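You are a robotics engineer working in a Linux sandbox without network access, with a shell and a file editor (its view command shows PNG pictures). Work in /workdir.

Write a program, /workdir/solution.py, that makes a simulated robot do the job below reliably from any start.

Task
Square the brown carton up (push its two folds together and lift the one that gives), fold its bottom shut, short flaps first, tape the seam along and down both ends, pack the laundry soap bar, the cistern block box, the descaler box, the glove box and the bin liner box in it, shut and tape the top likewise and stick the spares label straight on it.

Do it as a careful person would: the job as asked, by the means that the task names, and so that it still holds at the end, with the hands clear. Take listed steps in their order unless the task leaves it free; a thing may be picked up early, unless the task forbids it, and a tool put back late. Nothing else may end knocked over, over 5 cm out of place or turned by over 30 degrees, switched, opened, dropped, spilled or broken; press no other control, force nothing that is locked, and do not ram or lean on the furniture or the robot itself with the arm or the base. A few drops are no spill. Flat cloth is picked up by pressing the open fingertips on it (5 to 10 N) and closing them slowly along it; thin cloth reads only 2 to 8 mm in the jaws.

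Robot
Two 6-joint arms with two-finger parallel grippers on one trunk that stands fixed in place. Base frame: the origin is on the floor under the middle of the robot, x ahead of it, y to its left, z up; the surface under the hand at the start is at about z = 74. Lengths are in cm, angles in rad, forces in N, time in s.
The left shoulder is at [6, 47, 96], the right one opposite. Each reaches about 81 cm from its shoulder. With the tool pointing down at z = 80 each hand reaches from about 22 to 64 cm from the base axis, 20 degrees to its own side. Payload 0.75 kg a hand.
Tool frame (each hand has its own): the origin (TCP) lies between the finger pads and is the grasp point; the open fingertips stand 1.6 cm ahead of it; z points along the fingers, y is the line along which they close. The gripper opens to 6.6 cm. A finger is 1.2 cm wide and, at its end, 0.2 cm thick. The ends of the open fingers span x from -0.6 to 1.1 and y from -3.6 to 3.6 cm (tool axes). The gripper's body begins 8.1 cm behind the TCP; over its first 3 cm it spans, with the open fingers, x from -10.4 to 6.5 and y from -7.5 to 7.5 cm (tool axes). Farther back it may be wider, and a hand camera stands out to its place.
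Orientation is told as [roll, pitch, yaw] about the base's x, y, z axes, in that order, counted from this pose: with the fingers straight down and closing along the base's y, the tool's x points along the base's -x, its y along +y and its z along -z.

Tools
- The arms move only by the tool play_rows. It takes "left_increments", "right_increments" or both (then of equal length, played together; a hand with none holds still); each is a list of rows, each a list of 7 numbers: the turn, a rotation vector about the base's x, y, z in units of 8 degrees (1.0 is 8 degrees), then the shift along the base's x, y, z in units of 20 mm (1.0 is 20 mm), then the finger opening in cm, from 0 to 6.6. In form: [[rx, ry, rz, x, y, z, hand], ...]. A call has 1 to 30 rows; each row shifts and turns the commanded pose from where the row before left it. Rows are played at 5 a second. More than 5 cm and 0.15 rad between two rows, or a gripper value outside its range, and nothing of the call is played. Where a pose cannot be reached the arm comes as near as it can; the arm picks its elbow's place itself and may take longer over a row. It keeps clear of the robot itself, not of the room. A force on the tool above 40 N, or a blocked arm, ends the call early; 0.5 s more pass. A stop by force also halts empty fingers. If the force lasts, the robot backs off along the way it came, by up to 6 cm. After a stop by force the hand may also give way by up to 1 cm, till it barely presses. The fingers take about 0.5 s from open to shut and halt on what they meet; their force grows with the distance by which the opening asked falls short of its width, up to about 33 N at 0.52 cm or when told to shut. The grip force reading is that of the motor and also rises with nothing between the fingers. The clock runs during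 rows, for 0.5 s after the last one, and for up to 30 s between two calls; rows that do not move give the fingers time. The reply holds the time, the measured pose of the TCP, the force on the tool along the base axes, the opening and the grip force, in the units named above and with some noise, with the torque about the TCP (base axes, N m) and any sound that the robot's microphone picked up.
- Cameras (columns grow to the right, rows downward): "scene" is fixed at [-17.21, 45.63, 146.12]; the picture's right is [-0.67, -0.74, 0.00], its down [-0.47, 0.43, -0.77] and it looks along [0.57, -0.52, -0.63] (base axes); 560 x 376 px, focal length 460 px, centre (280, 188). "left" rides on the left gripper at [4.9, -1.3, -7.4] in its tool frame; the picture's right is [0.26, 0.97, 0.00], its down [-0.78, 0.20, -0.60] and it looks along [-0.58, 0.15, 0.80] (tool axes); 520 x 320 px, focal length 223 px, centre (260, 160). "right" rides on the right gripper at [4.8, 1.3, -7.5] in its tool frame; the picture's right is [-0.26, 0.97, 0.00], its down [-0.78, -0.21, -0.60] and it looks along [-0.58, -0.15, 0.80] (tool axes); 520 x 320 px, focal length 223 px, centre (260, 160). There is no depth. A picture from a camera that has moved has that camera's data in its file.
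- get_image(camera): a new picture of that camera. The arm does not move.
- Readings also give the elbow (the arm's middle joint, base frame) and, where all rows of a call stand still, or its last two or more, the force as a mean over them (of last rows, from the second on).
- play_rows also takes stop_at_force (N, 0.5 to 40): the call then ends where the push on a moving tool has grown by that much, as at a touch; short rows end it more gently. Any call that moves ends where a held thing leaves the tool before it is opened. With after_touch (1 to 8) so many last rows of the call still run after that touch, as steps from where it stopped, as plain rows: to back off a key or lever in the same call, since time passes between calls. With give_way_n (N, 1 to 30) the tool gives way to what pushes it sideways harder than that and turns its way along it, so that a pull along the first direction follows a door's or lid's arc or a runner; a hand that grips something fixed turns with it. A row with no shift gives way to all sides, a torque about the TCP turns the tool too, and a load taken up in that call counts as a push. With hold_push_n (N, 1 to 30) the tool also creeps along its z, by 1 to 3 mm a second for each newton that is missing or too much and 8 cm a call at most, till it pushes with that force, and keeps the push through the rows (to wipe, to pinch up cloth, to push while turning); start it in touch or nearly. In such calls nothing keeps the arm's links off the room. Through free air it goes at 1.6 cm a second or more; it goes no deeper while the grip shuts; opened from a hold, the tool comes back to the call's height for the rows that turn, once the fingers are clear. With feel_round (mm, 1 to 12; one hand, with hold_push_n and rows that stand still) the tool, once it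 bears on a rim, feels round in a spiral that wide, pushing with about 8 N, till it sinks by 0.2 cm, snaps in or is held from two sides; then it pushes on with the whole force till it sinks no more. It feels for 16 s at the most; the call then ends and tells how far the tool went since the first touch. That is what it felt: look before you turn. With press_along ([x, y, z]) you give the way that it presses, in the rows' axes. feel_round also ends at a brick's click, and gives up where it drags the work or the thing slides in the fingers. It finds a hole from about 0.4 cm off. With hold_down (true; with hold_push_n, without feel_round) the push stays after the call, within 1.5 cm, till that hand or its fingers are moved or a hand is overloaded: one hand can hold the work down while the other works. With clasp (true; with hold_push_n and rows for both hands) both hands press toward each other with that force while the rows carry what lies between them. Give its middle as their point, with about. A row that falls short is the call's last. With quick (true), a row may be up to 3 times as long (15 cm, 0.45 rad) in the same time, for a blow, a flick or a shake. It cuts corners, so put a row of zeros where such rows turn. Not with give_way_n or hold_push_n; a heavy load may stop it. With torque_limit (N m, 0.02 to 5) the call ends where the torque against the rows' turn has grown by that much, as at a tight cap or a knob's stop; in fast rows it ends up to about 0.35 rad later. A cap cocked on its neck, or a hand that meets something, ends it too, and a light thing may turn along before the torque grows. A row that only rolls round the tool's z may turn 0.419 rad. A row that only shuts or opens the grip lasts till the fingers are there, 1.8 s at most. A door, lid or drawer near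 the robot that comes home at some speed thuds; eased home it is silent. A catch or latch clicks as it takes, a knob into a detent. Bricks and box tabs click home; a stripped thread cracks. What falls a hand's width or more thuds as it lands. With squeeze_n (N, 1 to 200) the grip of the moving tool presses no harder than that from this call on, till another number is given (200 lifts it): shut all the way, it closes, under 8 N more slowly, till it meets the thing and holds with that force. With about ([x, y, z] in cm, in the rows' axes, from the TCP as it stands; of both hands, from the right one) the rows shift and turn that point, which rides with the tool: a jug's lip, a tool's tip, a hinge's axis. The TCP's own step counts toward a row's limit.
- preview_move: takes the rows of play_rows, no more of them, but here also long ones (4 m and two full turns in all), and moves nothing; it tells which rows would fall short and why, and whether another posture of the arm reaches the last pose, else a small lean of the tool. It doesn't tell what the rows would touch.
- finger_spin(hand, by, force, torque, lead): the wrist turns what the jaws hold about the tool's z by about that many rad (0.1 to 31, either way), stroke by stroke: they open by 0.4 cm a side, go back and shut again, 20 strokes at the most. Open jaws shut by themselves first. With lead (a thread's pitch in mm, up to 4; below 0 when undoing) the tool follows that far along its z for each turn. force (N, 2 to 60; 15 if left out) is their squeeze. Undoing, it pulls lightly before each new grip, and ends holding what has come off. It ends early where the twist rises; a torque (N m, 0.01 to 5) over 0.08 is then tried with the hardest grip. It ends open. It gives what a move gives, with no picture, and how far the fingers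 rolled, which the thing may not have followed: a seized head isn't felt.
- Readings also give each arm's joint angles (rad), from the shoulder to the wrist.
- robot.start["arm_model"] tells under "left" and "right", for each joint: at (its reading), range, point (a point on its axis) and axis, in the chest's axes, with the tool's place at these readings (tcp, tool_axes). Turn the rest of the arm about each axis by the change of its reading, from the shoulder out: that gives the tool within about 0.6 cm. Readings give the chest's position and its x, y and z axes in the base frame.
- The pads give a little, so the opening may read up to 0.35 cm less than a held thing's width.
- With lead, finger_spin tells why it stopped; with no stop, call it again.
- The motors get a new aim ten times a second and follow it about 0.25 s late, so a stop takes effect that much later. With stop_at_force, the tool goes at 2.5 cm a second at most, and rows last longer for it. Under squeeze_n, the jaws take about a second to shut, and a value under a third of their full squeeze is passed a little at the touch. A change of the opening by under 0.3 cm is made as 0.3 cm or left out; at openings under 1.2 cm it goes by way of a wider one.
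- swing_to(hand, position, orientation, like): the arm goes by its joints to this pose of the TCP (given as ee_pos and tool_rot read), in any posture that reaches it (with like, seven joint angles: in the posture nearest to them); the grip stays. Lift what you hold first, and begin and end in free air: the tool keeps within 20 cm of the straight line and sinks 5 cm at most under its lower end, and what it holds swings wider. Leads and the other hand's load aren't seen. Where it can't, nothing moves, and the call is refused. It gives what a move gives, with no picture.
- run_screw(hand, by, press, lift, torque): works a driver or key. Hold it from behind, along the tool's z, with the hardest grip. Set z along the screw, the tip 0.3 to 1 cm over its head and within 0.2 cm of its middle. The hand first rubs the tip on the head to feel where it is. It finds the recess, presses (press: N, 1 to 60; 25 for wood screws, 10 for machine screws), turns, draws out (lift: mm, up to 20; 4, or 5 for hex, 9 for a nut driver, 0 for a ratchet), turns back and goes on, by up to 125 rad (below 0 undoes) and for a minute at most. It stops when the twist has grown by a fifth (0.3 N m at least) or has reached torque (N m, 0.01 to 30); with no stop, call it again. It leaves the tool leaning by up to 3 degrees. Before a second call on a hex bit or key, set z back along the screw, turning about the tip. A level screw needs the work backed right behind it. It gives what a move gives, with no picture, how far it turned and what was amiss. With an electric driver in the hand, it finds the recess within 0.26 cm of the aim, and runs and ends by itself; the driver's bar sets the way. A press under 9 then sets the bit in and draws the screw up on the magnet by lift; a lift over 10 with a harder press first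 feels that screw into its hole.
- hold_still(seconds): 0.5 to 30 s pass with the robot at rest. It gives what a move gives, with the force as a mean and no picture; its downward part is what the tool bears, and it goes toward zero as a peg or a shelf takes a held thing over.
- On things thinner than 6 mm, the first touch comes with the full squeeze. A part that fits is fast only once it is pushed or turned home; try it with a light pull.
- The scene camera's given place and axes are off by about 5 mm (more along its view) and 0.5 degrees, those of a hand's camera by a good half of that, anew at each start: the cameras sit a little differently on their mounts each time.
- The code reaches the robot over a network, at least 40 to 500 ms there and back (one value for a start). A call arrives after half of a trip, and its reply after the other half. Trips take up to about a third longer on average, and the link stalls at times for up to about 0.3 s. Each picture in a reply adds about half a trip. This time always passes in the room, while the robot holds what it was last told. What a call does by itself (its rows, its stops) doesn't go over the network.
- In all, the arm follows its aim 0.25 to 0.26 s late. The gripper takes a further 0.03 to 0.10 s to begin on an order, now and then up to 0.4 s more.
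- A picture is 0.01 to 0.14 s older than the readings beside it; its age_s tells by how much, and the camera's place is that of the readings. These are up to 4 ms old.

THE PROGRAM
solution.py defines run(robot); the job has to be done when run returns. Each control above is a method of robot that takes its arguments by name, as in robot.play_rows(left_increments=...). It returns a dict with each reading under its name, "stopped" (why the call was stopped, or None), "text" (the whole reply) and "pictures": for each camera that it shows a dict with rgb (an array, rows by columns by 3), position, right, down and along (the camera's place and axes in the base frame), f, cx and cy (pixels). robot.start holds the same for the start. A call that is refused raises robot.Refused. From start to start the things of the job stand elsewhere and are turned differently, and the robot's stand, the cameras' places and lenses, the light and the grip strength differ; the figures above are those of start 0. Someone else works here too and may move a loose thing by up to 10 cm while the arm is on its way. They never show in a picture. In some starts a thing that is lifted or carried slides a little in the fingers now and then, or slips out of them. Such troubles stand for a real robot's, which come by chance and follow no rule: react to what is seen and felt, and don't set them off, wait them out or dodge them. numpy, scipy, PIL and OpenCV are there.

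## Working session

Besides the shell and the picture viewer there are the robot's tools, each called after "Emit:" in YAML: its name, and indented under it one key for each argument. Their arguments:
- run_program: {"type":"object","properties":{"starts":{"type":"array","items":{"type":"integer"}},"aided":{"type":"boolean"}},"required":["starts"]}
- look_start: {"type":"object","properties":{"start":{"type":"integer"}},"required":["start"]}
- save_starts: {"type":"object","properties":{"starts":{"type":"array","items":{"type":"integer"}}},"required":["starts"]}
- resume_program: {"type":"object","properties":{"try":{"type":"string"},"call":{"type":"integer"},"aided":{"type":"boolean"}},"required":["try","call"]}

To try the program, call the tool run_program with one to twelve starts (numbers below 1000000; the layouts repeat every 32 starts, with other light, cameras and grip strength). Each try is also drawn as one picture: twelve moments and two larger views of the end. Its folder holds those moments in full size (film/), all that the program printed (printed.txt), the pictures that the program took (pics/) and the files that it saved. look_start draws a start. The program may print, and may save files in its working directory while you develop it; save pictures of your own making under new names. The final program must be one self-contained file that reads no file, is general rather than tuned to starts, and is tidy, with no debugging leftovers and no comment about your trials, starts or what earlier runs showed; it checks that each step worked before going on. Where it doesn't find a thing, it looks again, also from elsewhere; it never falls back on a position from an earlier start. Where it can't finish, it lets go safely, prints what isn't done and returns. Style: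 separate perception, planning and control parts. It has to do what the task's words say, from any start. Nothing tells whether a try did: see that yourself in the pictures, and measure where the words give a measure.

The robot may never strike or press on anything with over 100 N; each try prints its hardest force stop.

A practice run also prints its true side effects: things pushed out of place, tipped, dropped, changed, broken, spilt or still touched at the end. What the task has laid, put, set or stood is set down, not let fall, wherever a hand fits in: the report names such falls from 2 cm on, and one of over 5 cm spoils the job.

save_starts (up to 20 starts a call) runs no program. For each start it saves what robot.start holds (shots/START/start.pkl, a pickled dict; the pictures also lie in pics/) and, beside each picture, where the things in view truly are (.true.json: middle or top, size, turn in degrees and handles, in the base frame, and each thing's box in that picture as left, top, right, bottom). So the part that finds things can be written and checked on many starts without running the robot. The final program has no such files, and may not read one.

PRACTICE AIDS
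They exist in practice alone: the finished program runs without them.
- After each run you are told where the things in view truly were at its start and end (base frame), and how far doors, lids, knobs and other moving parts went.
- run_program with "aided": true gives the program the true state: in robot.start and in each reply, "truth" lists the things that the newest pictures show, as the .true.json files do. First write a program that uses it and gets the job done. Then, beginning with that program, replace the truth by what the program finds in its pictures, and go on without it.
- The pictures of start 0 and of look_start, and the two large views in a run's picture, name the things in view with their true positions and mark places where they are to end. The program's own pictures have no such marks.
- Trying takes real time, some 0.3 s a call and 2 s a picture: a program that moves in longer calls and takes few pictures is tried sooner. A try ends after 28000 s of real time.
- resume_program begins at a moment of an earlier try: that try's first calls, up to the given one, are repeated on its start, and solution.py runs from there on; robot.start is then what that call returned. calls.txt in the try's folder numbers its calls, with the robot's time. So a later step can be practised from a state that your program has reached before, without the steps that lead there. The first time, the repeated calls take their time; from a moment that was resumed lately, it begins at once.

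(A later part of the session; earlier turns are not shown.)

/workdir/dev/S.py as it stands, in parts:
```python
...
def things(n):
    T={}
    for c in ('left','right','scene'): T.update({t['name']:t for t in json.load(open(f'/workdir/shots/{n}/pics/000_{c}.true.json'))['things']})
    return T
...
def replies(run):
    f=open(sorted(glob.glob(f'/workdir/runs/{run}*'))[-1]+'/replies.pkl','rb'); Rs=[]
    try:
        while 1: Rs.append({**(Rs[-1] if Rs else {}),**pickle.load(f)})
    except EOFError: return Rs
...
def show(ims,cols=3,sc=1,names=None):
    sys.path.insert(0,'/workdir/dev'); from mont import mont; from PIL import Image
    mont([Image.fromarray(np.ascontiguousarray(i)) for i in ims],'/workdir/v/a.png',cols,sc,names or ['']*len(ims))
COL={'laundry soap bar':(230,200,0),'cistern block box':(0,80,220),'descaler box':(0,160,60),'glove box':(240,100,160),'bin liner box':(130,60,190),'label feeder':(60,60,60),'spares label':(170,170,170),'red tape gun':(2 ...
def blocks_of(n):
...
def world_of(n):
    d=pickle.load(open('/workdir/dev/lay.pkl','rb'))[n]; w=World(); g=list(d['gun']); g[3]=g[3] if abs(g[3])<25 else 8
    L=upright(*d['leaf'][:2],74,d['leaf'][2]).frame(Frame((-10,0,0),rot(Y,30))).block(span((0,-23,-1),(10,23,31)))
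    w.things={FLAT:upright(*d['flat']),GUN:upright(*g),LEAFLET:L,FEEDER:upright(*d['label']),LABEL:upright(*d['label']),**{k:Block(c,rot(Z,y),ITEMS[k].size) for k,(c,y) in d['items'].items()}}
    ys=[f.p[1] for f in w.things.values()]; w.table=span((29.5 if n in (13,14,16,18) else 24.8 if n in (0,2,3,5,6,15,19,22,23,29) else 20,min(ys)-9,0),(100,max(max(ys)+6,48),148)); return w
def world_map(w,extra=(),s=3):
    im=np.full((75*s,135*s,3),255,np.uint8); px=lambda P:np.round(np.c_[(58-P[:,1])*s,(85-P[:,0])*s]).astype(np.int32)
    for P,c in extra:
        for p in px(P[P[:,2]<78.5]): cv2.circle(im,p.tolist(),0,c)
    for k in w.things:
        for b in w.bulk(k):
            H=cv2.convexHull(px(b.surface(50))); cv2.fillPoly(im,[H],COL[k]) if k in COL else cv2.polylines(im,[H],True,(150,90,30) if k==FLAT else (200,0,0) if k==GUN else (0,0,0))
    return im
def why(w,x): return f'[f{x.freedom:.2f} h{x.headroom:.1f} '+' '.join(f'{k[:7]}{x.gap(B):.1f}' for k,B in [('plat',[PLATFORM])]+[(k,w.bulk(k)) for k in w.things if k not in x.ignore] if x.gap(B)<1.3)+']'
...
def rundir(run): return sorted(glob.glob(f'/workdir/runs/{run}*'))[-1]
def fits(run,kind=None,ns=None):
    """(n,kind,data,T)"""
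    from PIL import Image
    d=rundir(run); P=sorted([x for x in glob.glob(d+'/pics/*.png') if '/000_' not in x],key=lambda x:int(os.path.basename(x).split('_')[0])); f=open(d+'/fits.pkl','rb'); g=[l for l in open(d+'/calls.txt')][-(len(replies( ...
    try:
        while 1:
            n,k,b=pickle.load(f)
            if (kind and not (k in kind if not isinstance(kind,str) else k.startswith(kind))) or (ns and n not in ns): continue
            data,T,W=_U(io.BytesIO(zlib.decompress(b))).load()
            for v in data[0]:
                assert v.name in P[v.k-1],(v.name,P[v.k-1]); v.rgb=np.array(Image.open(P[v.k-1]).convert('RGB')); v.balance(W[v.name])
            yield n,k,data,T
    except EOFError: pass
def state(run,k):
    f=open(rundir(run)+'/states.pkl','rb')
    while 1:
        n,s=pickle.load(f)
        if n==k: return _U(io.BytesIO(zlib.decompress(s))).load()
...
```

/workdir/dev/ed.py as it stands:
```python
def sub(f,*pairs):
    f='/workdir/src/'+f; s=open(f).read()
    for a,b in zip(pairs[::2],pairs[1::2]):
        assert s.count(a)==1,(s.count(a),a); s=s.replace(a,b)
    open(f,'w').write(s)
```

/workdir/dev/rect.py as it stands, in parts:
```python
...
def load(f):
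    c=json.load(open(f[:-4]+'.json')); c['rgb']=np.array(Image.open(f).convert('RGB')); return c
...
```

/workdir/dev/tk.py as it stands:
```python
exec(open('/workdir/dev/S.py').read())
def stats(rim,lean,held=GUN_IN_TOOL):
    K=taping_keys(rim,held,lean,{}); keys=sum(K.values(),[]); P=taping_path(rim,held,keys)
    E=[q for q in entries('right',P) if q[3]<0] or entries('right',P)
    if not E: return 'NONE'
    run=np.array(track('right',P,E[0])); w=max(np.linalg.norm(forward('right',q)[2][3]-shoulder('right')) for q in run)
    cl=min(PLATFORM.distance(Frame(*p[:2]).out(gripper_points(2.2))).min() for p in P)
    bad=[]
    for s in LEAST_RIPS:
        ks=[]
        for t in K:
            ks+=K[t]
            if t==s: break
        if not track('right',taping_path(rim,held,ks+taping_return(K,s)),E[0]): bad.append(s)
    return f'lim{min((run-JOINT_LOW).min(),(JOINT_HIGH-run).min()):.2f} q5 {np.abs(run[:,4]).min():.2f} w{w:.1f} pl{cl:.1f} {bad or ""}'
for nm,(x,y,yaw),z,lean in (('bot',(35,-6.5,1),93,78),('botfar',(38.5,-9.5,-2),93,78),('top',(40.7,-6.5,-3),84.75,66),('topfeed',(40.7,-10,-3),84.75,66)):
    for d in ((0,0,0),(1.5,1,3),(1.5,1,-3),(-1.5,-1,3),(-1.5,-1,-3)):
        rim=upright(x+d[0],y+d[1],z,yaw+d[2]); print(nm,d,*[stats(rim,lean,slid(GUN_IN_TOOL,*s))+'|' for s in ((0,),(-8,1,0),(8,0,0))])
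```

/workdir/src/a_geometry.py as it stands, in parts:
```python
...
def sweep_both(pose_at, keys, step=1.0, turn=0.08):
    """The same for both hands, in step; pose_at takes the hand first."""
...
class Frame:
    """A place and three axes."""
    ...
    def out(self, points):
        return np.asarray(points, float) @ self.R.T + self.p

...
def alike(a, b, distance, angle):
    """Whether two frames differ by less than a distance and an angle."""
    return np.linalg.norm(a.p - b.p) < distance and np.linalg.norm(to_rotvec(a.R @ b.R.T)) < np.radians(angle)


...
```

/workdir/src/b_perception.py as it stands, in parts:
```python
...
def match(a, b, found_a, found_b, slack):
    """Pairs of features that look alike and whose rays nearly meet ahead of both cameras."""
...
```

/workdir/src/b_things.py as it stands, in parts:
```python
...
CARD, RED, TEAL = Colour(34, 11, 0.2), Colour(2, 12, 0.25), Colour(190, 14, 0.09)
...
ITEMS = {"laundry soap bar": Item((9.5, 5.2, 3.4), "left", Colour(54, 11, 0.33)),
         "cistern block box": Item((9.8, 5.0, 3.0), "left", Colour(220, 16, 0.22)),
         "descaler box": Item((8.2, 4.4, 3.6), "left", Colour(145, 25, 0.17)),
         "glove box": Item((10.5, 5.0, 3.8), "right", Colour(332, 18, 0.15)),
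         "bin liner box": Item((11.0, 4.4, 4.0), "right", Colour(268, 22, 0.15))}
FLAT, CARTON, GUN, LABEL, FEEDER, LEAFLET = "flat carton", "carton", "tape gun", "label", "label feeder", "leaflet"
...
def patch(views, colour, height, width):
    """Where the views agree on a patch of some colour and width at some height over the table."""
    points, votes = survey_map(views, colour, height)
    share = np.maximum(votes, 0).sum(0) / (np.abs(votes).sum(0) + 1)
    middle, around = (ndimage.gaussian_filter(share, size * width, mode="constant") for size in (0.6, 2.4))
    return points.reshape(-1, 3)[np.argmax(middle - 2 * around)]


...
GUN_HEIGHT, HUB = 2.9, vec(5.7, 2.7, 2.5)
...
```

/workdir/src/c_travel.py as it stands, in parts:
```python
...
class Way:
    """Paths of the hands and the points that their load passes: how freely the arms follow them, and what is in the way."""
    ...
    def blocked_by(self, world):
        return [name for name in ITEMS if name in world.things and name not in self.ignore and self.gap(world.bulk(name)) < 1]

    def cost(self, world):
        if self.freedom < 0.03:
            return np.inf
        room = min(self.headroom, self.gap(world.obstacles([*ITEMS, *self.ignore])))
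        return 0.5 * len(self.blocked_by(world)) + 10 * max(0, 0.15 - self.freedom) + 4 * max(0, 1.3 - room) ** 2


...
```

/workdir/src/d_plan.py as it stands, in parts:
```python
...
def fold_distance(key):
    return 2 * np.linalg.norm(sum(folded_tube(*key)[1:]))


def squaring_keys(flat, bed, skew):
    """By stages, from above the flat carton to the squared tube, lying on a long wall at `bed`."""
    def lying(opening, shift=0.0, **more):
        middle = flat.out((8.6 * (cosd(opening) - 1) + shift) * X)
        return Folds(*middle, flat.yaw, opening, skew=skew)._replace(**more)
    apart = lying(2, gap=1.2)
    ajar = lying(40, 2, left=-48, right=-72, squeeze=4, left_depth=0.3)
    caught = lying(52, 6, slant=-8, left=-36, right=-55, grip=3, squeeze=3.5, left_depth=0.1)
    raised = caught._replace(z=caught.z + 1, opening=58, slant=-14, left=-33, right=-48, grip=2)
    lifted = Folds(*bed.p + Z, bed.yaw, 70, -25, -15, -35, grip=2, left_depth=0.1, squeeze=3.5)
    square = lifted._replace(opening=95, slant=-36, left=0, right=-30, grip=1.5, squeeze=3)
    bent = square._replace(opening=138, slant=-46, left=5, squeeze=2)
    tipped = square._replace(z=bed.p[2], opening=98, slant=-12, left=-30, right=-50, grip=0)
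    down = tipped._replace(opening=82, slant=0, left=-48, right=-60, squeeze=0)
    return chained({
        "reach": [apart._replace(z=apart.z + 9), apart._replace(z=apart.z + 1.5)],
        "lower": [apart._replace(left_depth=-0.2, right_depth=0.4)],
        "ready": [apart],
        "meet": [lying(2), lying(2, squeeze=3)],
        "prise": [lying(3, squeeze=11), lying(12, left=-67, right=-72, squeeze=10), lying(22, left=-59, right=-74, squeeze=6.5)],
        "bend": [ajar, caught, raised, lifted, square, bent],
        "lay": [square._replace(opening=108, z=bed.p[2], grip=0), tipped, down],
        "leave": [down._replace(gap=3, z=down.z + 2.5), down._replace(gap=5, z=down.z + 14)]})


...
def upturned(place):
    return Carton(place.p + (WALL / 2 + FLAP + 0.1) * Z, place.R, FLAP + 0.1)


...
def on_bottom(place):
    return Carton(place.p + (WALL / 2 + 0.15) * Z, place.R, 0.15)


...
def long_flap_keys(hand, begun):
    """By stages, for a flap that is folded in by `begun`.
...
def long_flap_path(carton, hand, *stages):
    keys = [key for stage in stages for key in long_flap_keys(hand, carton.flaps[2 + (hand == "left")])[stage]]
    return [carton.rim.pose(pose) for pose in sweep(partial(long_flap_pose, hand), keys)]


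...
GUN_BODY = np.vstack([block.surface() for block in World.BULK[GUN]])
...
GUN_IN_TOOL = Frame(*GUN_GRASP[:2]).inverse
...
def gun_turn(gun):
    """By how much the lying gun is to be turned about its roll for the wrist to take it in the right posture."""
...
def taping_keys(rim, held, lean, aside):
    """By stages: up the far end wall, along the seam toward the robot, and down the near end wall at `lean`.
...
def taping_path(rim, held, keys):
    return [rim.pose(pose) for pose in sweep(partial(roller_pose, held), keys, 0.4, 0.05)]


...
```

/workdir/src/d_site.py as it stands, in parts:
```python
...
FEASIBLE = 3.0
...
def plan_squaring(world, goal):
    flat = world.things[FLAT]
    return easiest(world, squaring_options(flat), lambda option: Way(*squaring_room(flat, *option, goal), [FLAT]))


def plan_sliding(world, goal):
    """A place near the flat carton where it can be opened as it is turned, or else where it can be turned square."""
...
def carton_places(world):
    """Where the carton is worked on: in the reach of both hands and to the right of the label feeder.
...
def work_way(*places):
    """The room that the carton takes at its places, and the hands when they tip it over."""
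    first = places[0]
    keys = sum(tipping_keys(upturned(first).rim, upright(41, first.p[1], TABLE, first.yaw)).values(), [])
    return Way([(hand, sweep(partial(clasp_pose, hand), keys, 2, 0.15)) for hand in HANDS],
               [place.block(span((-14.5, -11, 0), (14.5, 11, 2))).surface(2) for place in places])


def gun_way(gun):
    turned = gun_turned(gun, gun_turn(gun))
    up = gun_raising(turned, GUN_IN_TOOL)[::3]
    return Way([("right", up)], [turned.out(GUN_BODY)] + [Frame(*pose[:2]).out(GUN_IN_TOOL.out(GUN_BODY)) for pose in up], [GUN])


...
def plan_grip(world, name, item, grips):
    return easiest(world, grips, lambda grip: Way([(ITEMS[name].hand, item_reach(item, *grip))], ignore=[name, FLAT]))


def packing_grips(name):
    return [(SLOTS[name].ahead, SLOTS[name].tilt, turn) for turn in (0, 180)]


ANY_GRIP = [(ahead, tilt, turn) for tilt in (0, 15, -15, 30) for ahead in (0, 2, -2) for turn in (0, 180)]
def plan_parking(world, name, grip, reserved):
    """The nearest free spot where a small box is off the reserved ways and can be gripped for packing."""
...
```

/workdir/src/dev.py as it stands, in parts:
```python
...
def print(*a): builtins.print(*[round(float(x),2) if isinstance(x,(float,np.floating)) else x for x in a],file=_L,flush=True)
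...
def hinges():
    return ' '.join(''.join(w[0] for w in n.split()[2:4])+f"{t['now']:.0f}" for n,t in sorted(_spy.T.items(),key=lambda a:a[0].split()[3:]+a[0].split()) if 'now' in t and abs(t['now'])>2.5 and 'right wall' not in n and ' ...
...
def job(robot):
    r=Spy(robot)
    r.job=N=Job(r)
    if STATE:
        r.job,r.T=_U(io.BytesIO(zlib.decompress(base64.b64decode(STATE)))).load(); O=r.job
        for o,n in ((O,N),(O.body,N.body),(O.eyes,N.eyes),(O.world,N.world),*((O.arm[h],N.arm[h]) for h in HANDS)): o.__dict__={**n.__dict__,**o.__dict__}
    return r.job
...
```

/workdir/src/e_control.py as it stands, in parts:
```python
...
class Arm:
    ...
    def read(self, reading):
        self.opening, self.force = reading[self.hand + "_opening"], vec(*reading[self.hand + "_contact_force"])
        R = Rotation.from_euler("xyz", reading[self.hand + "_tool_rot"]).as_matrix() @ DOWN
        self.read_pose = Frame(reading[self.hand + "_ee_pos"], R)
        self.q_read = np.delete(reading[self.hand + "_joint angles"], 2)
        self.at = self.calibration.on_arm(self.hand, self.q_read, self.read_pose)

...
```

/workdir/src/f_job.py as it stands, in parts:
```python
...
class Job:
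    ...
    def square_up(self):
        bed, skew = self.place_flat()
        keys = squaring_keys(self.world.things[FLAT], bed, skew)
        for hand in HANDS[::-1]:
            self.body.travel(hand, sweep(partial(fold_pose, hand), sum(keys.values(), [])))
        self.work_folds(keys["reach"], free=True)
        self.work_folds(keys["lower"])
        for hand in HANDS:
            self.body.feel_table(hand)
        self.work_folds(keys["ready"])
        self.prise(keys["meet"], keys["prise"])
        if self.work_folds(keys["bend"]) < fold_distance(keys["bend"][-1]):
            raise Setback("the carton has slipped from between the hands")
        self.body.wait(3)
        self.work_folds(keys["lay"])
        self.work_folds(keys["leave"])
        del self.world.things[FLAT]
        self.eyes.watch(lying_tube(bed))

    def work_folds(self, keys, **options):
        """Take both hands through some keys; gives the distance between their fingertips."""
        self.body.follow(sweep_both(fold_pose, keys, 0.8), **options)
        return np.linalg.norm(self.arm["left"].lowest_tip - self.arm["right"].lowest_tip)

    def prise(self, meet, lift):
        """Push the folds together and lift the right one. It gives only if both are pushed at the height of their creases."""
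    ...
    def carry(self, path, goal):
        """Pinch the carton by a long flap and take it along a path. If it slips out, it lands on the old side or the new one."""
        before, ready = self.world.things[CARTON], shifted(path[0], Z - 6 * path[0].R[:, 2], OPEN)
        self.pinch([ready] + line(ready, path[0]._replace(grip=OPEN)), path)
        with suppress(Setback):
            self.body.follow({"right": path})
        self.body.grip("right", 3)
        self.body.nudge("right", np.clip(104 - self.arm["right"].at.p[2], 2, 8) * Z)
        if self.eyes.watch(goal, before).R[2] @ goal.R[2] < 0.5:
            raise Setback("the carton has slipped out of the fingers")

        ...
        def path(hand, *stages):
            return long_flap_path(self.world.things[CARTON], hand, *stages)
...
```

View /workdir/v/a.png

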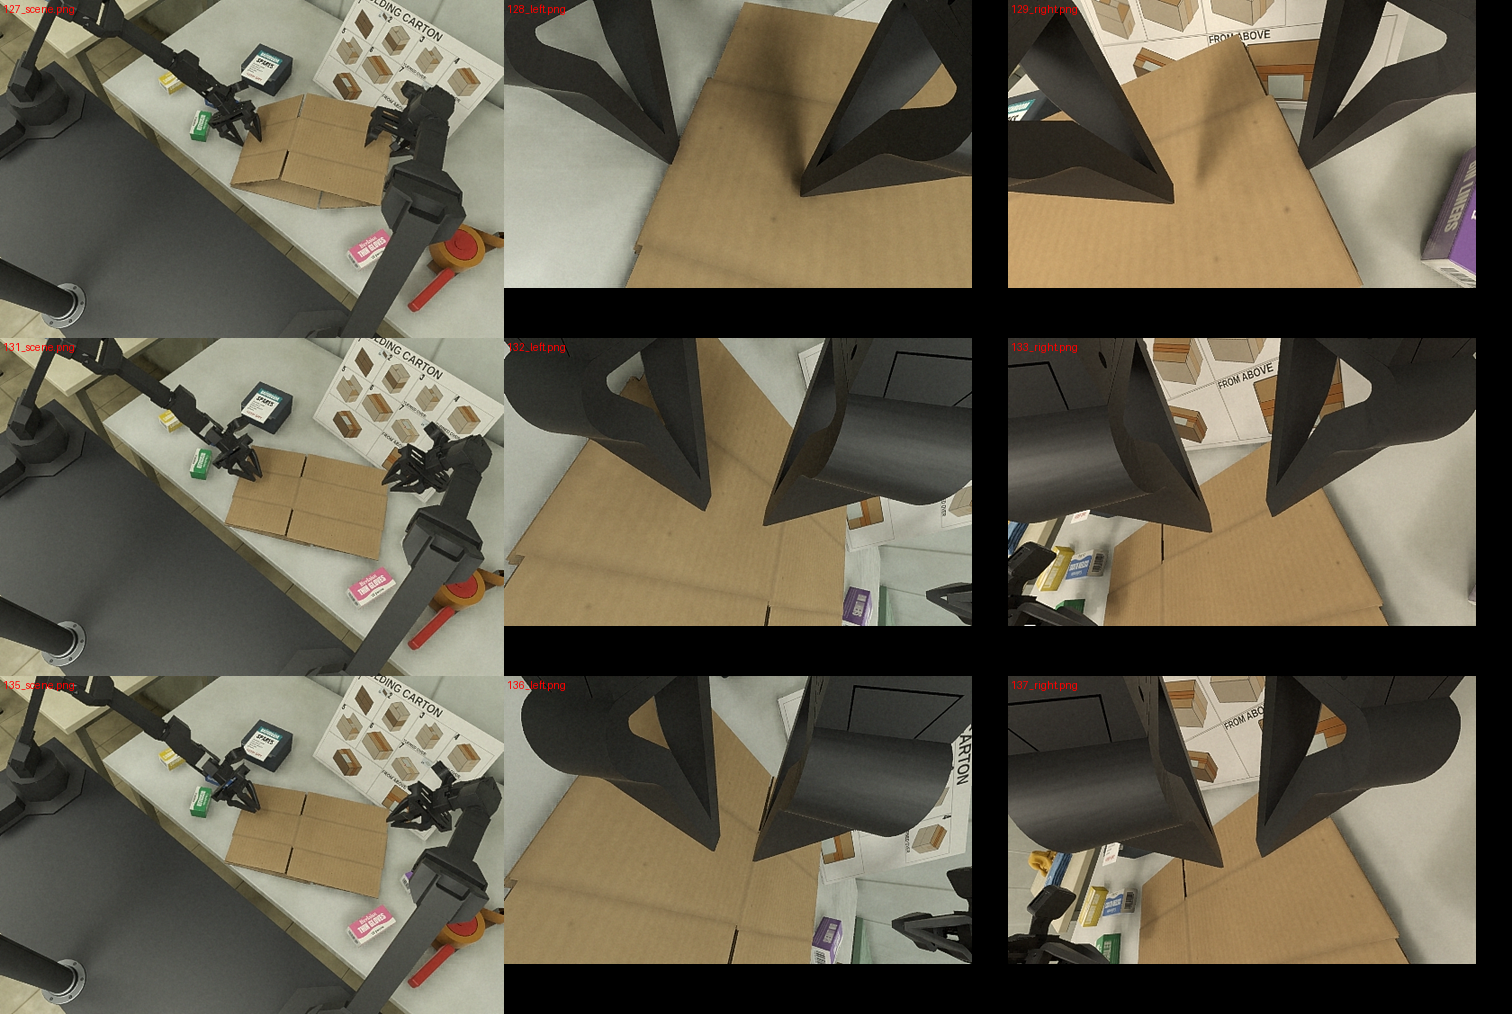

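```bash
cd /workdir && PYTHONPATH=dev python3 - <<'E'
from ed import sub
sub('d_plan.py','''        "bend": [ajar, caught, raised, lifted, square, bent],
''','''        "catch": [ajar, caught, raised],
        "bend": [lifted, square, bent],
''')
sub('f_job.py','''        if self.work_folds(keys["bend"]) <''','''        self.work_folds(keys["catch"], step=0.25)
        if self.work_folds(keys["bend"]) <''',
'''def work_folds(self, keys, **options):''','''def work_folds(self, keys, step=0.8, **options):''','sweep_both(fold_pose, keys, 0.8)','sweep_both(fold_pose, keys, step)')
E
dev/b 135_start47 92 <<'E'
def run(robot):
    self=J=job(robot)
    bed, skew = J.plan
    keys = squaring_keys(self.world.things[FLAT], bed, skew)
    self.prise(keys["meet"], keys["prise"])
    self.work_folds(keys["catch"], step=0.25)
    print(self.work_folds(keys["bend"]),fold_distance(keys["bend"][-1]),hinges())
E
grep -l "slipped from between\|does not open" runs/1[12]*/log.txt runs/13*/log.txt
```

```text
runs/110_start25/log.txt
runs/127_start36/log.txt
runs/127_start46/log.txt
runs/134_start47/log.txt
```

Emit:
resume_program:
  try: "135_start47"
  call: 92
  aided: true

```text
start 47: the program ran to its end; ended at 225 s after 8 calls; force stops 0; side effects: sp carton is still touched; sp carton right is still touched; sp carton back is still touched; sp carton left is still touched; picture: runs/137_start47/film.png
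truly, at the start (base frame, cm): brown carton middle [41.7, -5.9, 74.2], turned -65.0 degrees; laundry soap bar middle [40.5, 34.4, 75.7], turned -8.0 degrees; brown carton inside top [37.5, -7.9, 82.8], turned -65.0 degrees; cistern block box middle [43.8, 17.5, 75.5], turned 105.0 degrees; descaler box middle [33.1, 15.8, 75.8], turned -149.0 degrees; glove box middle [34.5, -40.7, 75.9], turned -17.0 degrees; bin liner box middle [56.4, -38.0, 76.0], turned 28.0 degrees; spares label middle [57.6, 14.2, 81.5], turned -80.0 degrees; brown carton left wall middle [40.2, -2.8, 74.9], turned to 2.0 degrees (shut 90.0, open 0.0); brown carton left bottom flap middle [31.9, -6.7, 74.9], turned to 0.0 degrees (shut 90.0, open 0.0); brown carton left top flap middle [48.6, 1.2, 74.9], turned to 0.0 degrees (shut 90.0, open 0.0); brown carton front bottom flap middle [33.0, -10.0, 74.2], turned to 0.0 degrees (shut 90.0, open 0.0); brown carton back bottom flap middle [40.3, -25.4, 75.2], turned to 0.0 degrees (shut 90.0, open 0.0); brown carton front top flap middle [50.4, -1.8, 74.2], turned to 0.0 degrees (shut 90.0, open 0.0); brown carton back wall middle [49.0, -21.3, 75.2], turned to 178.0 degrees (shut 90.0, open 0.0); label feeder middle [60.2, 14.6, 77.7], turned -80.0 degrees
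truly, at the end (base frame, cm): brown carton middle [38.7, -15.6, 84.2], turned -92.0 degrees; laundry soap bar middle [40.5, 34.4, 75.7], turned -8.0 degrees; brown carton inside top [33.8, -21.8, 90.1], turned -92.0 degrees; cistern block box middle [43.8, 17.5, 75.5], turned 105.0 degrees; descaler box middle [33.1, 15.8, 75.8], turned -149.0 degrees; glove box middle [34.5, -40.7, 75.9], turned -17.0 degrees; bin liner box middle [54.5, -44.0, 76.0], turned -28.0 degrees; spares label middle [57.6, 14.2, 81.5], turned -80.0 degrees; brown carton left wall middle [38.9, -7.7, 101.7], turned to 135.0 degrees (shut 90.0, open 0.0); brown carton right wall middle [38.4, -24.3, 84.0], turned to 135.0 degrees (shut 90.0, open 0.0); brown carton back wall middle [38.6, -16.5, 101.5], turned to 45.0 degrees (shut 90.0, open 0.0); brown carton left bottom flap middle [29.7, -7.4, 101.7], turned to 0.0 degrees (shut 90.0, open 0.0); brown carton left top flap middle [48.2, -8.0, 101.7], turned to 0.0 degrees (shut 90.0, open 0.0); brown carton right bottom flap middle [29.2, -24.0, 84.0], turned to -0.0 degrees (shut 90.0, open 0.0); brown carton right top flap middle [47.6, -24.7, 84.0], turned to -0.0 degrees (shut 90.0, open 0.0); brown carton back bottom flap middle [29.0, -16.1, 101.5], turned to 0.0 degrees (shut 90.0, open 0.0)
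truly, parts that move: brown carton left wall turns from 90 (shut) to 0 (open) degrees: 2 at the start, 2 to 135 on the way, 135 at the end; brown carton left bottom flap turns from 90 (shut) to 0 (open) degrees: 0 at the start, 0 to 0 on the way, 0 at the end; brown carton left top flap turns from 90 (shut) to 0 (open) degrees: 0 at the start, 0 to 0 on the way, 0 at the end; brown carton front bottom flap turns from 90 (shut) to 0 (open) degrees: 0 at the start, 0 to 0.1 on the way, 0.1 at the end; brown carton back bottom flap turns from 90 (shut) to 0 (open) degrees: 0 at the start, 0 to 0 on the way, 0 at the end; brown carton front top flap turns from 90 (shut) to 0 (open) degrees: 0 at the start, 0 to 0 on the way, 0 at the end; brown carton back wall turns from 90 (shut) to 0 (open) degrees: 178 at the start, 45 to 178 on the way, 45 at the end; brown carton right wall turns from 90 (shut) to 0 (open) degrees: 2 at the start, 2 to 135 on the way, 135 at the end
```

```bash
cd /workdir && dev/l 280; grep -n "" runs/134_start52/log.txt | cut -c1-200 | tail -32
```

```text
/workdir/runs/137_start47 100 224.7 s play_rows
   w 93 2 a40.94 h2.0 -0.05 -0.51
   w 95 2 a40.98 h2.0 0.08 -0.03
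   w 96 22 a40.22 h22.4 0.08 0.01
   w 98 58 a35.04 h64.8 -0.23 0.35
17.39 16.21 lw135
63:   in lau[ 6.  -5.3  2.4]2 cis[-6.1 -5.4  2.2]2 des[6.6 0.8 2.5]1 glo[-5.6  5.8  2.6]-1
64:444 STEP 13
65:444 pack bin lin
66:   c 456 5 (32.9 -6.8 -4) sh3 [0 0 0 4] e[ 0.2  0.  -0. ] y-4.0 bb90 fb90 lb90 rb90 lw88
67:462 park bin lin
68:   in lau[ 6.  -5.3  2.4]2 cis[-6.2 -5.8  2.2]0 des[6.6 0.8 2.5]1 glo[-5.6  6.   2.6]-1 bin[-5.   0.   2.7]-1
69:489 STEP 14
70:489 fold_short_flap top -1 130
71:489 carry
72:   c 504 5 (39.9 -6.2 -1) sh3 [0 0 0 4] e[ 0.3  0.1 -0. ] y-1.0 bb90 fb90 lb90 rb90 lw88
73:   c 520 5 (39.8 -6.2 -2) sh3 [65  0  0  4] e[ 0.3  0.1 -0. ] y-1.0 bb90 fb90 lb90 rb90 lt85 lw88
74:520 STEP 15
75:520 fold_short_flap top 1 130
76:   c 536 5 (40.4 -6.4 -1) sh2 [65 65  1  2] e[ 0.2  0.2 -0. ] y-1.0 bb90 fb90 lb90 rb90 lt77 rt76 lw88
77:536 STEP 16
78:536 shut_and_tape top 66
79:536 shut_long_flaps
80:   c 554 3 (40.3 -6.6 -1) sh0 [90 90  2 86] e[ 0.2 -0.  -0. ] y-1.0 bb90 fb90 lb90 rb90 ft90 lt90 rt90 lw88
81:   c 570 3 (40.4 -6.6 -1) sh1 [90 90 90 89] e[ 0.3 -0.  -0. ] y-1.0 bb90 fb90 lb90 rb90 bt90 ft89 lt90 rt90 lw88
82:570 tape_seam 66
83:570 take_gun
84:570 settle_gun
85:  ! 586 ['stopped (right hand): the held thing left the tool; the commanded pose is now the measured one']
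86:Trying again: a swing ended early (stopped (right hand): the held thing left the tool; the commanded pose is now the measured one).
87:   c 597 3 (40.4 -6.8 -3) sh3 [90 90 89 89] e[ 0.3 -0.2 -0. ] y-1.0 bb90 fb90 lb90 rb90 bt89 ft89 lt90 rt90 lw88
88:597 tape_seam 66
89:597 take_gun
90:597 settle_gun
91:   f 607 tape gu (56.4 -21.8 3) e(-1.7 3.0 -160)
92:607 fetch_gun
93:   g 610 tape gu e(0.7 2.3 -159) -> None
94:EXC Failure('the tape gun is not to be seen') [('run', 2471), ('attempt', 2305), ('g', 2395), ('shut_and_tape', 2099), ('attempt', 2305), ('g', 2395), ('tape_seam', 2224), ('g', 2395), ('take_gun',
```

```bash
cd /workdir && export OMP_NUM_THREADS=1 && python3 - <<'E'
exec(open('/workdir/dev/S.py').read())
ims=[];nm=[]
for n,k,(V,o),T in fits('134_start52',GUN):
    if n<590: continue
    g=T['red tape gun']; place=patch(V,RED,GUN_HEIGHT+HUB[2],7)
    print(n,len(V),o and (o.p,o.yaw,o.R[2,2]),g['centre'],g['yaw'],g['tilt'],g['handles'],place)
    if len(ims)<9 and len(V)<4:
        ims+=[v.rgb if v.name=='scene' else v.rgb[::-1,::-1] for v in V]; nm+=[str(n)]*len(V)
show(ims[:9],3,0.9,nm[:9])
E
```

```text
602 3 (array([ 55.46, -24.92,  76.9 ]), np.float64(-102.79973391549088), np.float64(-0.9975640502598242)) [56.1, -24.3, 78.9] 163.0 90 [[65.0, -27.0, 77.2]] [ 51.  -27.   79.4]
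607 3 (array([ 56.38, -21.85,  76.9 ]), np.float64(3.4980846348617187), np.float64(-0.9975640502598242)) [56.1, -24.3, 78.9] 163.0 90 [[65.0, -27.0, 77.2]] [ 62.  -26.   79.4]
616 3 (array([ 65.09, -32.63,  76.9 ]), np.float64(160.12622094250312), np.float64(-0.9975640502598242)) [56.0, -24.3, 78.9] 162.0 90 [[64.9, -27.2, 77.2]] [ 61.5 -25.5  79.4]
621 3 (array([ 56.55, -21.62,  76.9 ]), np.float64(148.6501182982771), np.float64(-0.9975640502598242)) [56.0, -24.3, 78.9] 162.0 90 [[64.9, -27.2, 77.2]] [ 62.  -26.   79.4]
626 3 (array([ 65.01, -32.49,  76.9 ]), np.float64(160.4075092701414), np.float64(-0.9975640502598242)) [56.0, -24.3, 78.9] 162.0 90 [[64.9, -27.2, 77.2]] [ 61.5 -25.5  79.4]
631 3 (array([ 55.8 , -22.31,  76.9 ]), np.float64(155.664975307963), np.float64(-0.9975640502598241)) [56.0, -24.3, 78.9] 162.0 90 [[64.9, -27.2, 77.2]] [ 62.  -26.   79.4]
636 3 (array([ 71.99, -31.1 ,  76.9 ]), np.float64(-31.806107848511044), np.float64(-0.9975640502598242)) [56.0, -24.3, 78.9] 162.0 90 [[64.9, -27.2, 77.2]] [ 62.5 -26.5  79.4]
```

View /workdir/v/a.png

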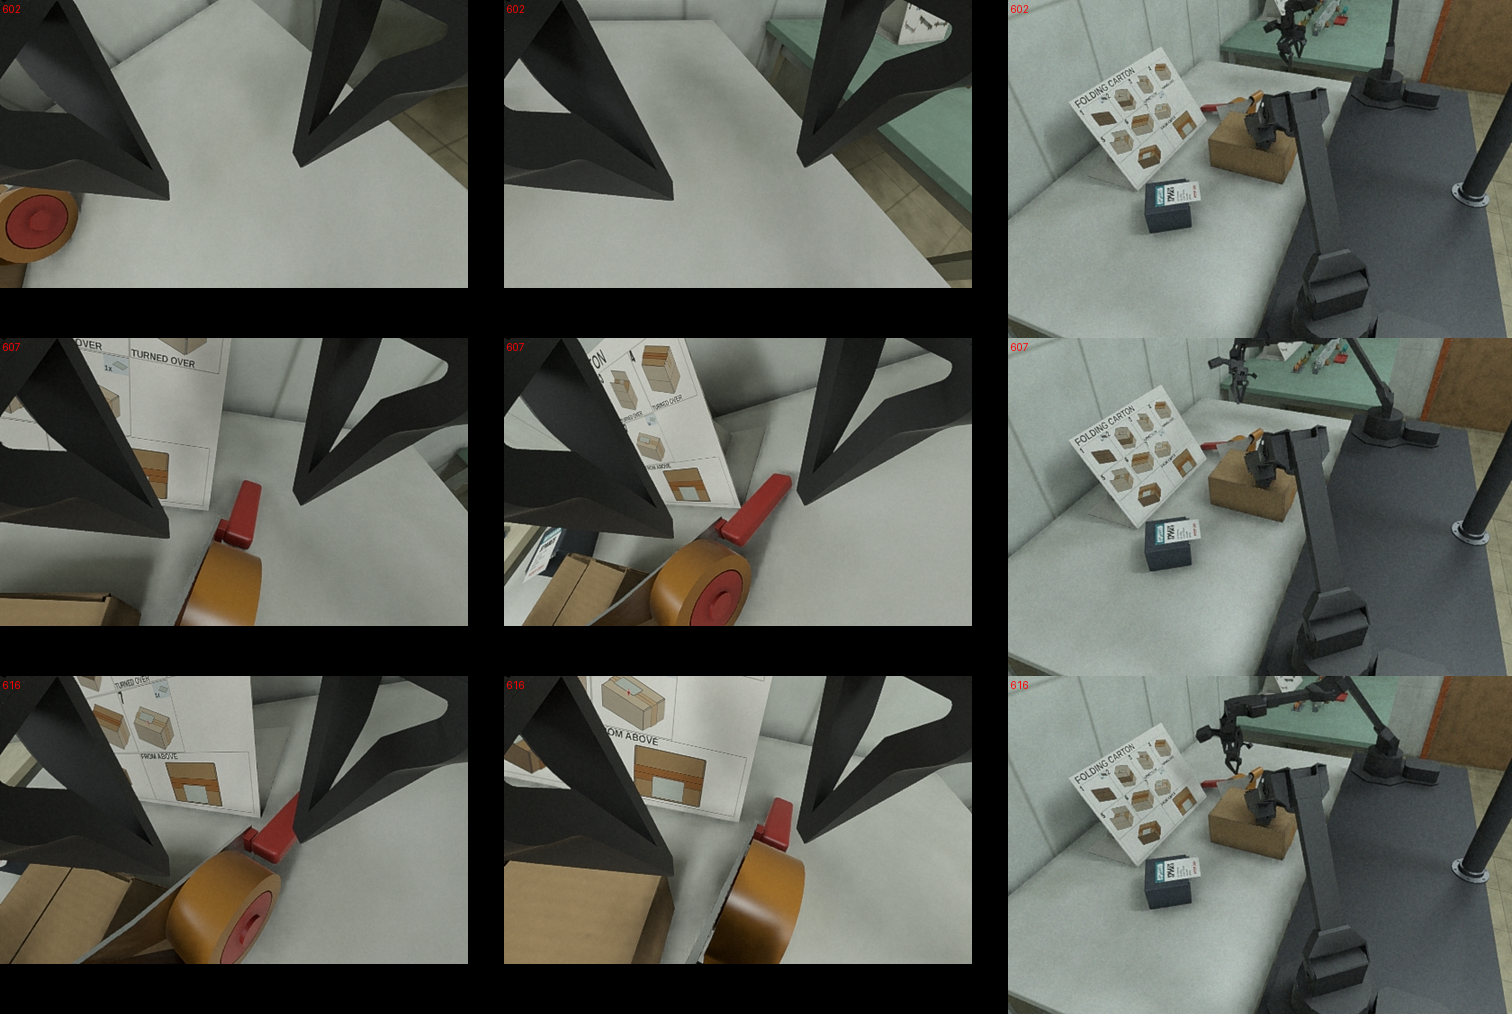

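```bash
cd /workdir && export OMP_NUM_THREADS=1 && python3 - <<'E'
exec(open('/workdir/dev/S.py').read())
import re
full=0
for d in sorted(glob.glob('runs/1[0-9][0-9]_*'))+sorted(glob.glob('runs/09[0-9]_*')):
    if not os.path.exists(d+'/log.txt'): continue
    L=open(d+'/log.txt').read().split('\n')
    full+=sum(l.endswith('take_gun') for l in L)
    if not any('left the tool' in l or 'slipped out' in l for l in L): continue
    R=replies(d[5:]); last=int(open(d+'/calls.txt').readlines()[-1].split()[0]); off=last-len(R)+1
    step=''
    for l in L:
        if re.match(r'\d+ [a-z]',l): step=l
        if l.startswith('  !') and 'left the tool' in l:
            n=int(l.split()[1]); g=None
            if 'gun' in step or 'tape' in step:
                for r in R[n-off+3:n-off+25]:
                    g=next((t for t in r.get('truth') or [] if t['name']=='red tape gun'),g)
            print(d[5:],step,n,R[n-off]['right_ee_pos'],g and (g['centre'],g['yaw'],g['tilt']),L[-2][:40])
print(full)
E
```

```text
104_start0 100 park glove b 106 [46.06, -34.0, 84.17] None EXC Setback('a move ended early (stopped
123_start58 623 lay_gun 627 [31.03, -61.16, 114.27] ([24.0, -67.6, 76.9], 2.0, 0) DONE
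127_start37 69 park bin lin 75 [50.21, -24.16, 84.94] None DONE
127_start37 377 pack cistern 402 [30.44, -46.12, 104.25] None DONE
127_start41 306 lay_gun 314 [34.63, -64.71, 94.04] ([21.3, -62.1, 76.7], 58.0, 174) EXC Setback("the carton's flap is not be
134_start46 58 park laundry 65 [30.14, -46.46, 104.33] None EXC Setback('the left arm cannot follow 
134_start52 570 settle_gun 586 [50.52, -33.7, 106.16] ([53.8, -23.6, 80.5], 162.0, 90) EXC Failure('the tape gun is not to be s
134_start54 58 park laundry 67 [30.3, -45.19, 104.73] None DONE
65
```

```bash
cd /workdir && export OMP_NUM_THREADS=1 && cat > dev/plantest.py <<'E'
exec(open('/workdir/dev/S.py').read())
ims=[];nm=[]
for n in (list(map(int,sys.argv[1:])) or range(32)):
    w=world_of(n); t0=time.time(); o=[]; im0=world_map(w)
    P=carton_places(w); R=[gun_way(w.things[GUN]),work_way(*P.values())]
    def park(name,ways=(),depth=0):
        grip,way,c=plan_grip(w,name,w.things[name],ANY_GRIP)
        for b in way.blocked_by(w) if depth<1 else (): park(b,[way,*ways],depth+1)
        grip,way,c=plan_grip(w,name,w.things[name],ANY_GRIP)
        try: s=plan_parking(w,name,grip,[*ways,*R]); o.append(f'{name[:3]}{grip[:2] if any(grip[:2]) else ""}{f"!{c:.1f}"+why(w,way) if c>.05 else ""}>{np.linalg.norm(s.p-w.things[name].p):.0f}'); w.things[name]=s
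        except Failure as e: o.append('FAIL '+name); w.things[name].p[1]+=300
    def clear(*ways):
        B=[(b,way) for way in ways for b in way.blocked_by(w)]
        for b,way in B:
            if b in way.blocked_by(w): park(b,ways)
        return bool(B)
    goal=None
    for _ in range(12):
        flat=w.things[FLAT]; (bed,skew),way,c=plan_squaring(w,P['bottom'])
        if c>=FEASIBLE and (goal is None or alike(flat,goal,3,5)):
            goal,sl,c2=plan_sliding(w,P['bottom']); o.append(f'slide({c:.1f}) {flat.p[:2].round()}{flat.yaw:.0f}>{goal.p[:2]}{goal.yaw:.0f} {c2:.1f}')
        if clear(way if c<FEASIBLE else sl,*R): continue
        if c<FEASIBLE: break
        w.things[FLAT]=goal
    o.append(f'sk{skew} {c:.1f}'+(why(w,way) if c>.6 else '')+f' gt{gun_turn(w.things[GUN])}')
    im=world_map(w,[(r.points,(255,200,120)) for r in R])
    del w.things[FLAT]; ch=[('gun',R[0]),('work',R[1])]
    for tag,c,lean in (('top',on_bottom(P['top']),66),('bot',upturned(P['bottom']),78)):
        st=taping_path(c.rim,GUN_IN_TOOL,sum(taping_keys(c.rim,GUN_IN_TOOL,lean,{}).values(),[]))
        ch.append((tag,Way([('right',st),('left',long_flap_path(c,'left',*long_flap_keys('left',0))),('right',long_flap_path(c,'right','draw','crease','hold'))],[Frame(*p[:2]).out(GUN_IN_TOOL.out(GUN_BODY)) for p in st])))
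    for tag,x in ch:
        if x.cost(w)>.6+1.2*(tag=='gun'): o.append(f'{tag}:{x.cost(w):.1f}'+why(w,x))
    w.things[CARTON]=on_bottom(P['packing']); o.append('|')
    for name in ITEMS:
        if plan_grip(w,name,w.things[name],packing_grips(name))[2]>.4: park(name)
        del w.things[name]
    print(n,f't{time.time()-t0:.0f}',*o,flush=True); ims+=[im0,im]; nm+=[str(n)]*2
if len(ims)<=24: show(ims,4,1,nm)
E
(timeout 550 python3 dev/plantest.py $(seq 0 15) > /tmp/p1 2>&1 &) ; timeout 550 python3 dev/plantest.py $(seq 16 31) > /tmp/p2 2>&1; sleep 20; cat /tmp/p1 /tmp/p2; python3 dev/tk.py | tail -12
```

```text
0 t6 glo>14 sk0 0.0 gt15 top:1.0[f0.40 h9.6 plat0.8] | bin(0, 15)>5
1 t7 lau>28 bin>5 sk12 0.0 gt0 top:1.0[f0.40 h9.6 plat0.8] |
2 t7 lau(-2, 30)>16 bin>1 sk12 0.0 gt15 top:1.0[f0.40 h9.6 plat0.8] | des>0
3 t7 lau>32 glo>3 sk0 0.0 gt21 top:1.0[f0.40 h9.6 plat0.8] | cis>2
4 t21 slide(30.9) [ 40. -12.]-107>[ 39. -16.]-107 1.1 glo>10 bin>10 sk0 0.1 gt0 top:1.0[f0.40 h9.6 plat0.8] | lau>0
5 t7 lau>5 bin>4 sk0 0.0 gt27 top:1.0[f0.40 h9.6 plat0.8] |
6 t7 lau>7 sk12 0.0 gt15 top:1.0[f0.40 h9.6 plat0.8] | bin!6.1[f0.44 h10.6 tape gu0.1]>3
7 t17 slide(31.3) [ 35. -13.]-102>[ 39. -16.]-102 1.0 glo>8 bin>9 sk0 0.0 gt0 top:1.0[f0.40 h9.6 plat0.8] | des>1
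8 t16 slide(37.5) [ 31. -17.]-87>[ 35. -20.]-87 1.0 glo>11 bin>11 sk0 0.0 gt0 top:1.0[f0.40 h9.6 plat0.8] | lau!0.8[f0.62 h10.0 carton0.9]>1
9 t18 slide(31.6) [ 35. -13.]-70>[ 35. -16.]-90 0.7 glo>7 des(2, 0)>5 glo>4 sk0 0.0 gt13 top:1.0[f0.40 h9.6 plat0.8] |
10 t5 glo>4 FAIL bin liner box sk0 0.0 gt0 work:1.4[f0.23 h9.3 plat1.0 label f0.7] top:1.0[f0.40 h9.6 plat0.8] | des>1 bin!inf[f-1.00 h10.6 ]>277
11 t6 cis>4 bin>12 sk12 0.0 gt19 top:1.0[f0.40 h9.6 plat0.8] | des(2, 0)>2
12 t20 slide(3.9) [ 38. -16.]-103>[ 35. -16.]-90 0.5 glo>6 lau>19 glo>3 sk0 0.0 gt0 top:2.8[f0.40 h9.6 plat0.8 leaflet0.5] |
13 t7 lau>13 glo>12 bin>2 sk0 0.0 gt35 top:1.0[f0.40 h9.6 plat0.8] | des>1
14 t7 lau>6 glo>6 sk12 0.0 gt25 top:1.0[f0.40 h9.6 plat0.8] |
15 t9 bin>9 sk-12 0.4 gt0 top:1.0[f0.40 h9.6 plat0.8] |
16 t12 slide(inf) [ 48. -23.]-99>[ 39.5 -20. ]-99 1.5 lau>19 glo>3 FAIL bin liner box sk0 0.0 gt0 work:5.5[f0.22 h9.3 label f0.1] top:1.0[f0.38 h9.6 plat0.8] | des>1 bin!inf[f-1.00 h10.6 ]>277
17 t18 slide(11.5) [ 39. -12.]-92>[ 37. -14.]-92 1.0 glo>31 bin>12 slide(11.0) [ 39. -12.]-92>[ 37. -14.]-92 0.0 sk0 0.0 gt15 top:1.0[f0.40 h9.6 plat0.8 leaflet1.2] | lau>3 des>0
18 t8 lau>5 glo>4 FAIL bin liner box sk0 0.0 gt19 top:1.0[f0.40 h9.6 plat0.8] | bin!inf[f-1.00 h10.6 ]>291
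19 t6 lau>21 bin(-2, 15)!2.2[f0.40 h8.6 tape gu0.6]>4 sk12 0.0 gt0 top:1.0[f0.40 h9.6 plat0.8] |
20 t17 slide(48.3) [33. -9.]-101>[ 39. -14.]-101 0.5 glo>8 sk0 0.0 gt27 top:1.0[f0.40 h9.6 plat0.8] |
21 t7 glo>7 bin>5 sk0 0.0 gt13 top:1.0[f0.40 h9.6 plat0.8] | des>1
22 t7 lau>19 glo>7 sk0 0.0 gt27 top:1.0[f0.40 h9.6 plat0.8] |
23 t20 slide(14.6) [ 40. -17.]-101>[ 37. -22.]-101 1.5 glo>15 bin>10 sk12 0.3 gt0 top:1.0[f0.40 h9.6 plat0.8] | lau(0, 30)!0.6[f0.42 h5.7 carton0.9]>28
24 t7 bin>7 sk12 0.0 gt0 top:1.0[f0.40 h9.6 plat0.8] | des(-2, 15)!0.1[f0.38 h8.2 plat1.1]>2
25 t15 slide(inf) [41. -8.]-177>[ 35. -14.]-90 1.1 lau(2, 0)>22 bin>11 glo>2 sk0 0.1 gt9 top:1.0[f0.40 h9.6 plat0.8] |
26 t6 lau>27 glo>4 sk0 0.0 gt0 top:1.0[f0.40 h9.6 plat0.8] | cis(-2, 15)!5.3[f0.37 h7.6 plat0.1]>3
27 t6 glo>11 sk12 0.0 gt11 top:1.0[f0.40 h9.6 plat0.8] | des>1 bin(-2, 0)>2
28 t6 bin>5 sk12 0.0 gt0 top:1.0[f0.40 h9.6 plat0.8] | cis(-2, 0)>1
29 t7 lau>17 bin>24 sk0 0.0 gt0 top:1.0[f0.40 h9.6 plat0.8] |
30 t5 lau>23 glo>33 bin(-2, 15)!3.3[f0.27 h8.6 tape gu0.4]>14 sk12 0.0 gt0 top:1.0[f0.40 h9.6 plat0.8] |
31 t6 bin>7 lau>25 sk0 0.0 gt0 work:6.1[f0.22 h9.3 plat1.0 label f0.1] top:1.0[f0.38 h9.6 plat0.8] | des>1
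botfar (-1.5, -1, 3) lim0.27 q5 0.30 w54.7 pl4.8 | lim0.29 q5 0.26 w56.4 pl5.0 | lim0.27 q5 0.30 w53.6 pl4.8 |
botfar (-1.5, -1, -3) lim0.41 q5 0.27 w53.6 pl4.8 | lim0.43 q5 0.23 w55.4 pl5.0 | lim0.41 q5 0.27 w52.5 pl4.8 |
top (0, 0, 0) lim0.40 q5 0.61 w55.7 pl0.8 | lim0.43 q5 0.58 w57.0 pl1.2 | lim0.36 q5 0.61 w55.2 pl0.8 |
top (1.5, 1, 3) lim0.31 q5 0.64 w57.8 pl0.8 | lim0.33 q5 0.61 w59.0 pl1.2 | lim0.27 q5 0.64 w57.2 pl0.8 |
top (1.5, 1, -3) lim0.38 q5 0.60 w56.2 pl0.8 | lim0.41 q5 0.56 w57.5 pl1.2 | lim0.34 q5 0.60 w55.6 pl0.8 |
top (-1.5, -1, 3) lim0.36 q5 0.62 w54.4 pl0.8 | lim0.37 q5 0.58 w55.6 pl1.2 | lim0.36 q5 0.62 w53.8 pl0.8 |
top (-1.5, -1, -3) lim0.48 q5 0.58 w52.9 pl0.8 | lim0.49 q5 0.54 w54.2 pl1.2 | lim0.47 q5 0.58 w52.2 pl0.8 |
topfeed (0, 0, 0) lim0.33 q5 0.65 w54.5 pl0.8 | lim0.35 q5 0.61 w55.7 pl1.2 | lim0.33 q5 0.65 w54.0 pl0.8 |
topfeed (1.5, 1, 3) lim0.31 q5 0.69 w56.5 pl0.8 | lim0.32 q5 0.65 w57.6 pl1.2 | lim0.31 q5 0.69 w55.9 pl0.8 |
topfeed (1.5, 1, -3) lim0.43 q5 0.64 w55.0 pl0.8 | lim0.45 q5 0.60 w56.2 pl1.2 | lim0.39 q5 0.64 w54.4 pl0.8 |
topfeed (-1.5, -1, 3) lim0.24 q5 0.66 w53.1 pl0.8 | lim0.25 q5 0.61 w54.3 pl1.2 | lim0.24 q5 0.66 w52.6 pl0.8 |
topfeed (-1.5, -1, -3) lim0.36 q5 0.61 w51.7 pl0.8 | lim0.37 q5 0.57 w53.0 pl1.2 | lim0.36 q5 0.61 w51.1 pl0.8 |
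```

```bash
cd /workdir && export OMP_NUM_THREADS=1 && python3 dev/plantest.py 10 16 18 30 >/dev/null; python3 - <<'E'
exec(open('/workdir/dev/S.py').read())
for r in ('134_start48','134_start50','134_start45','134_start46','127_start42','134_start52','134_start55'):
    try:
        f=open(rundir(r)+'/states.pkl','rb'); ns=[]
        while len(ns)<2: ns.append(pickle.load(f)[0])
        J,T=state(r,ns[1]); t=J.world.table; print(r,t.p-t.size/2,t.p+t.size/2,J.world.things[GUN].p, world_of(int(r[-2:])%32).table.p[1]-world_of(int(r[-2:])%32).table.size[1]/2)
    except Exception as e: print(r,e)
E
```

```text
134_start48 [ 29.25 -84.25   0.  ] [100.    71.75 148.  ] [ 53.45 -63.41  76.9 ] -71.6942655653551
134_start50 [ 29.75 -74.25   0.  ] [100.    61.75 148.  ] [ 46.79 -49.24  76.9 ] -57.96835991083677
134_start45 [ 29.25 -73.75   0.  ] [100.    62.25 148.  ] [ 55.93 -49.06  76.9 ] -58.179646039111105
134_start46 [ 29.75 -79.25   0.  ] [100.    57.25 148.  ] [ 47.01 -53.08  76.9 ] -62.46751284860522
127_start42 list index out of range
134_start52 [ 20.25 -74.25   0.  ] [100.    62.25 148.  ] [ 40.76 -50.61  76.9 ] -59.40900498196048
134_start55 [ 24.75 -83.25   0.  ] [100.    52.25 148.  ] [ 50.43 -58.75  76.9 ] -70.80401429720843
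```

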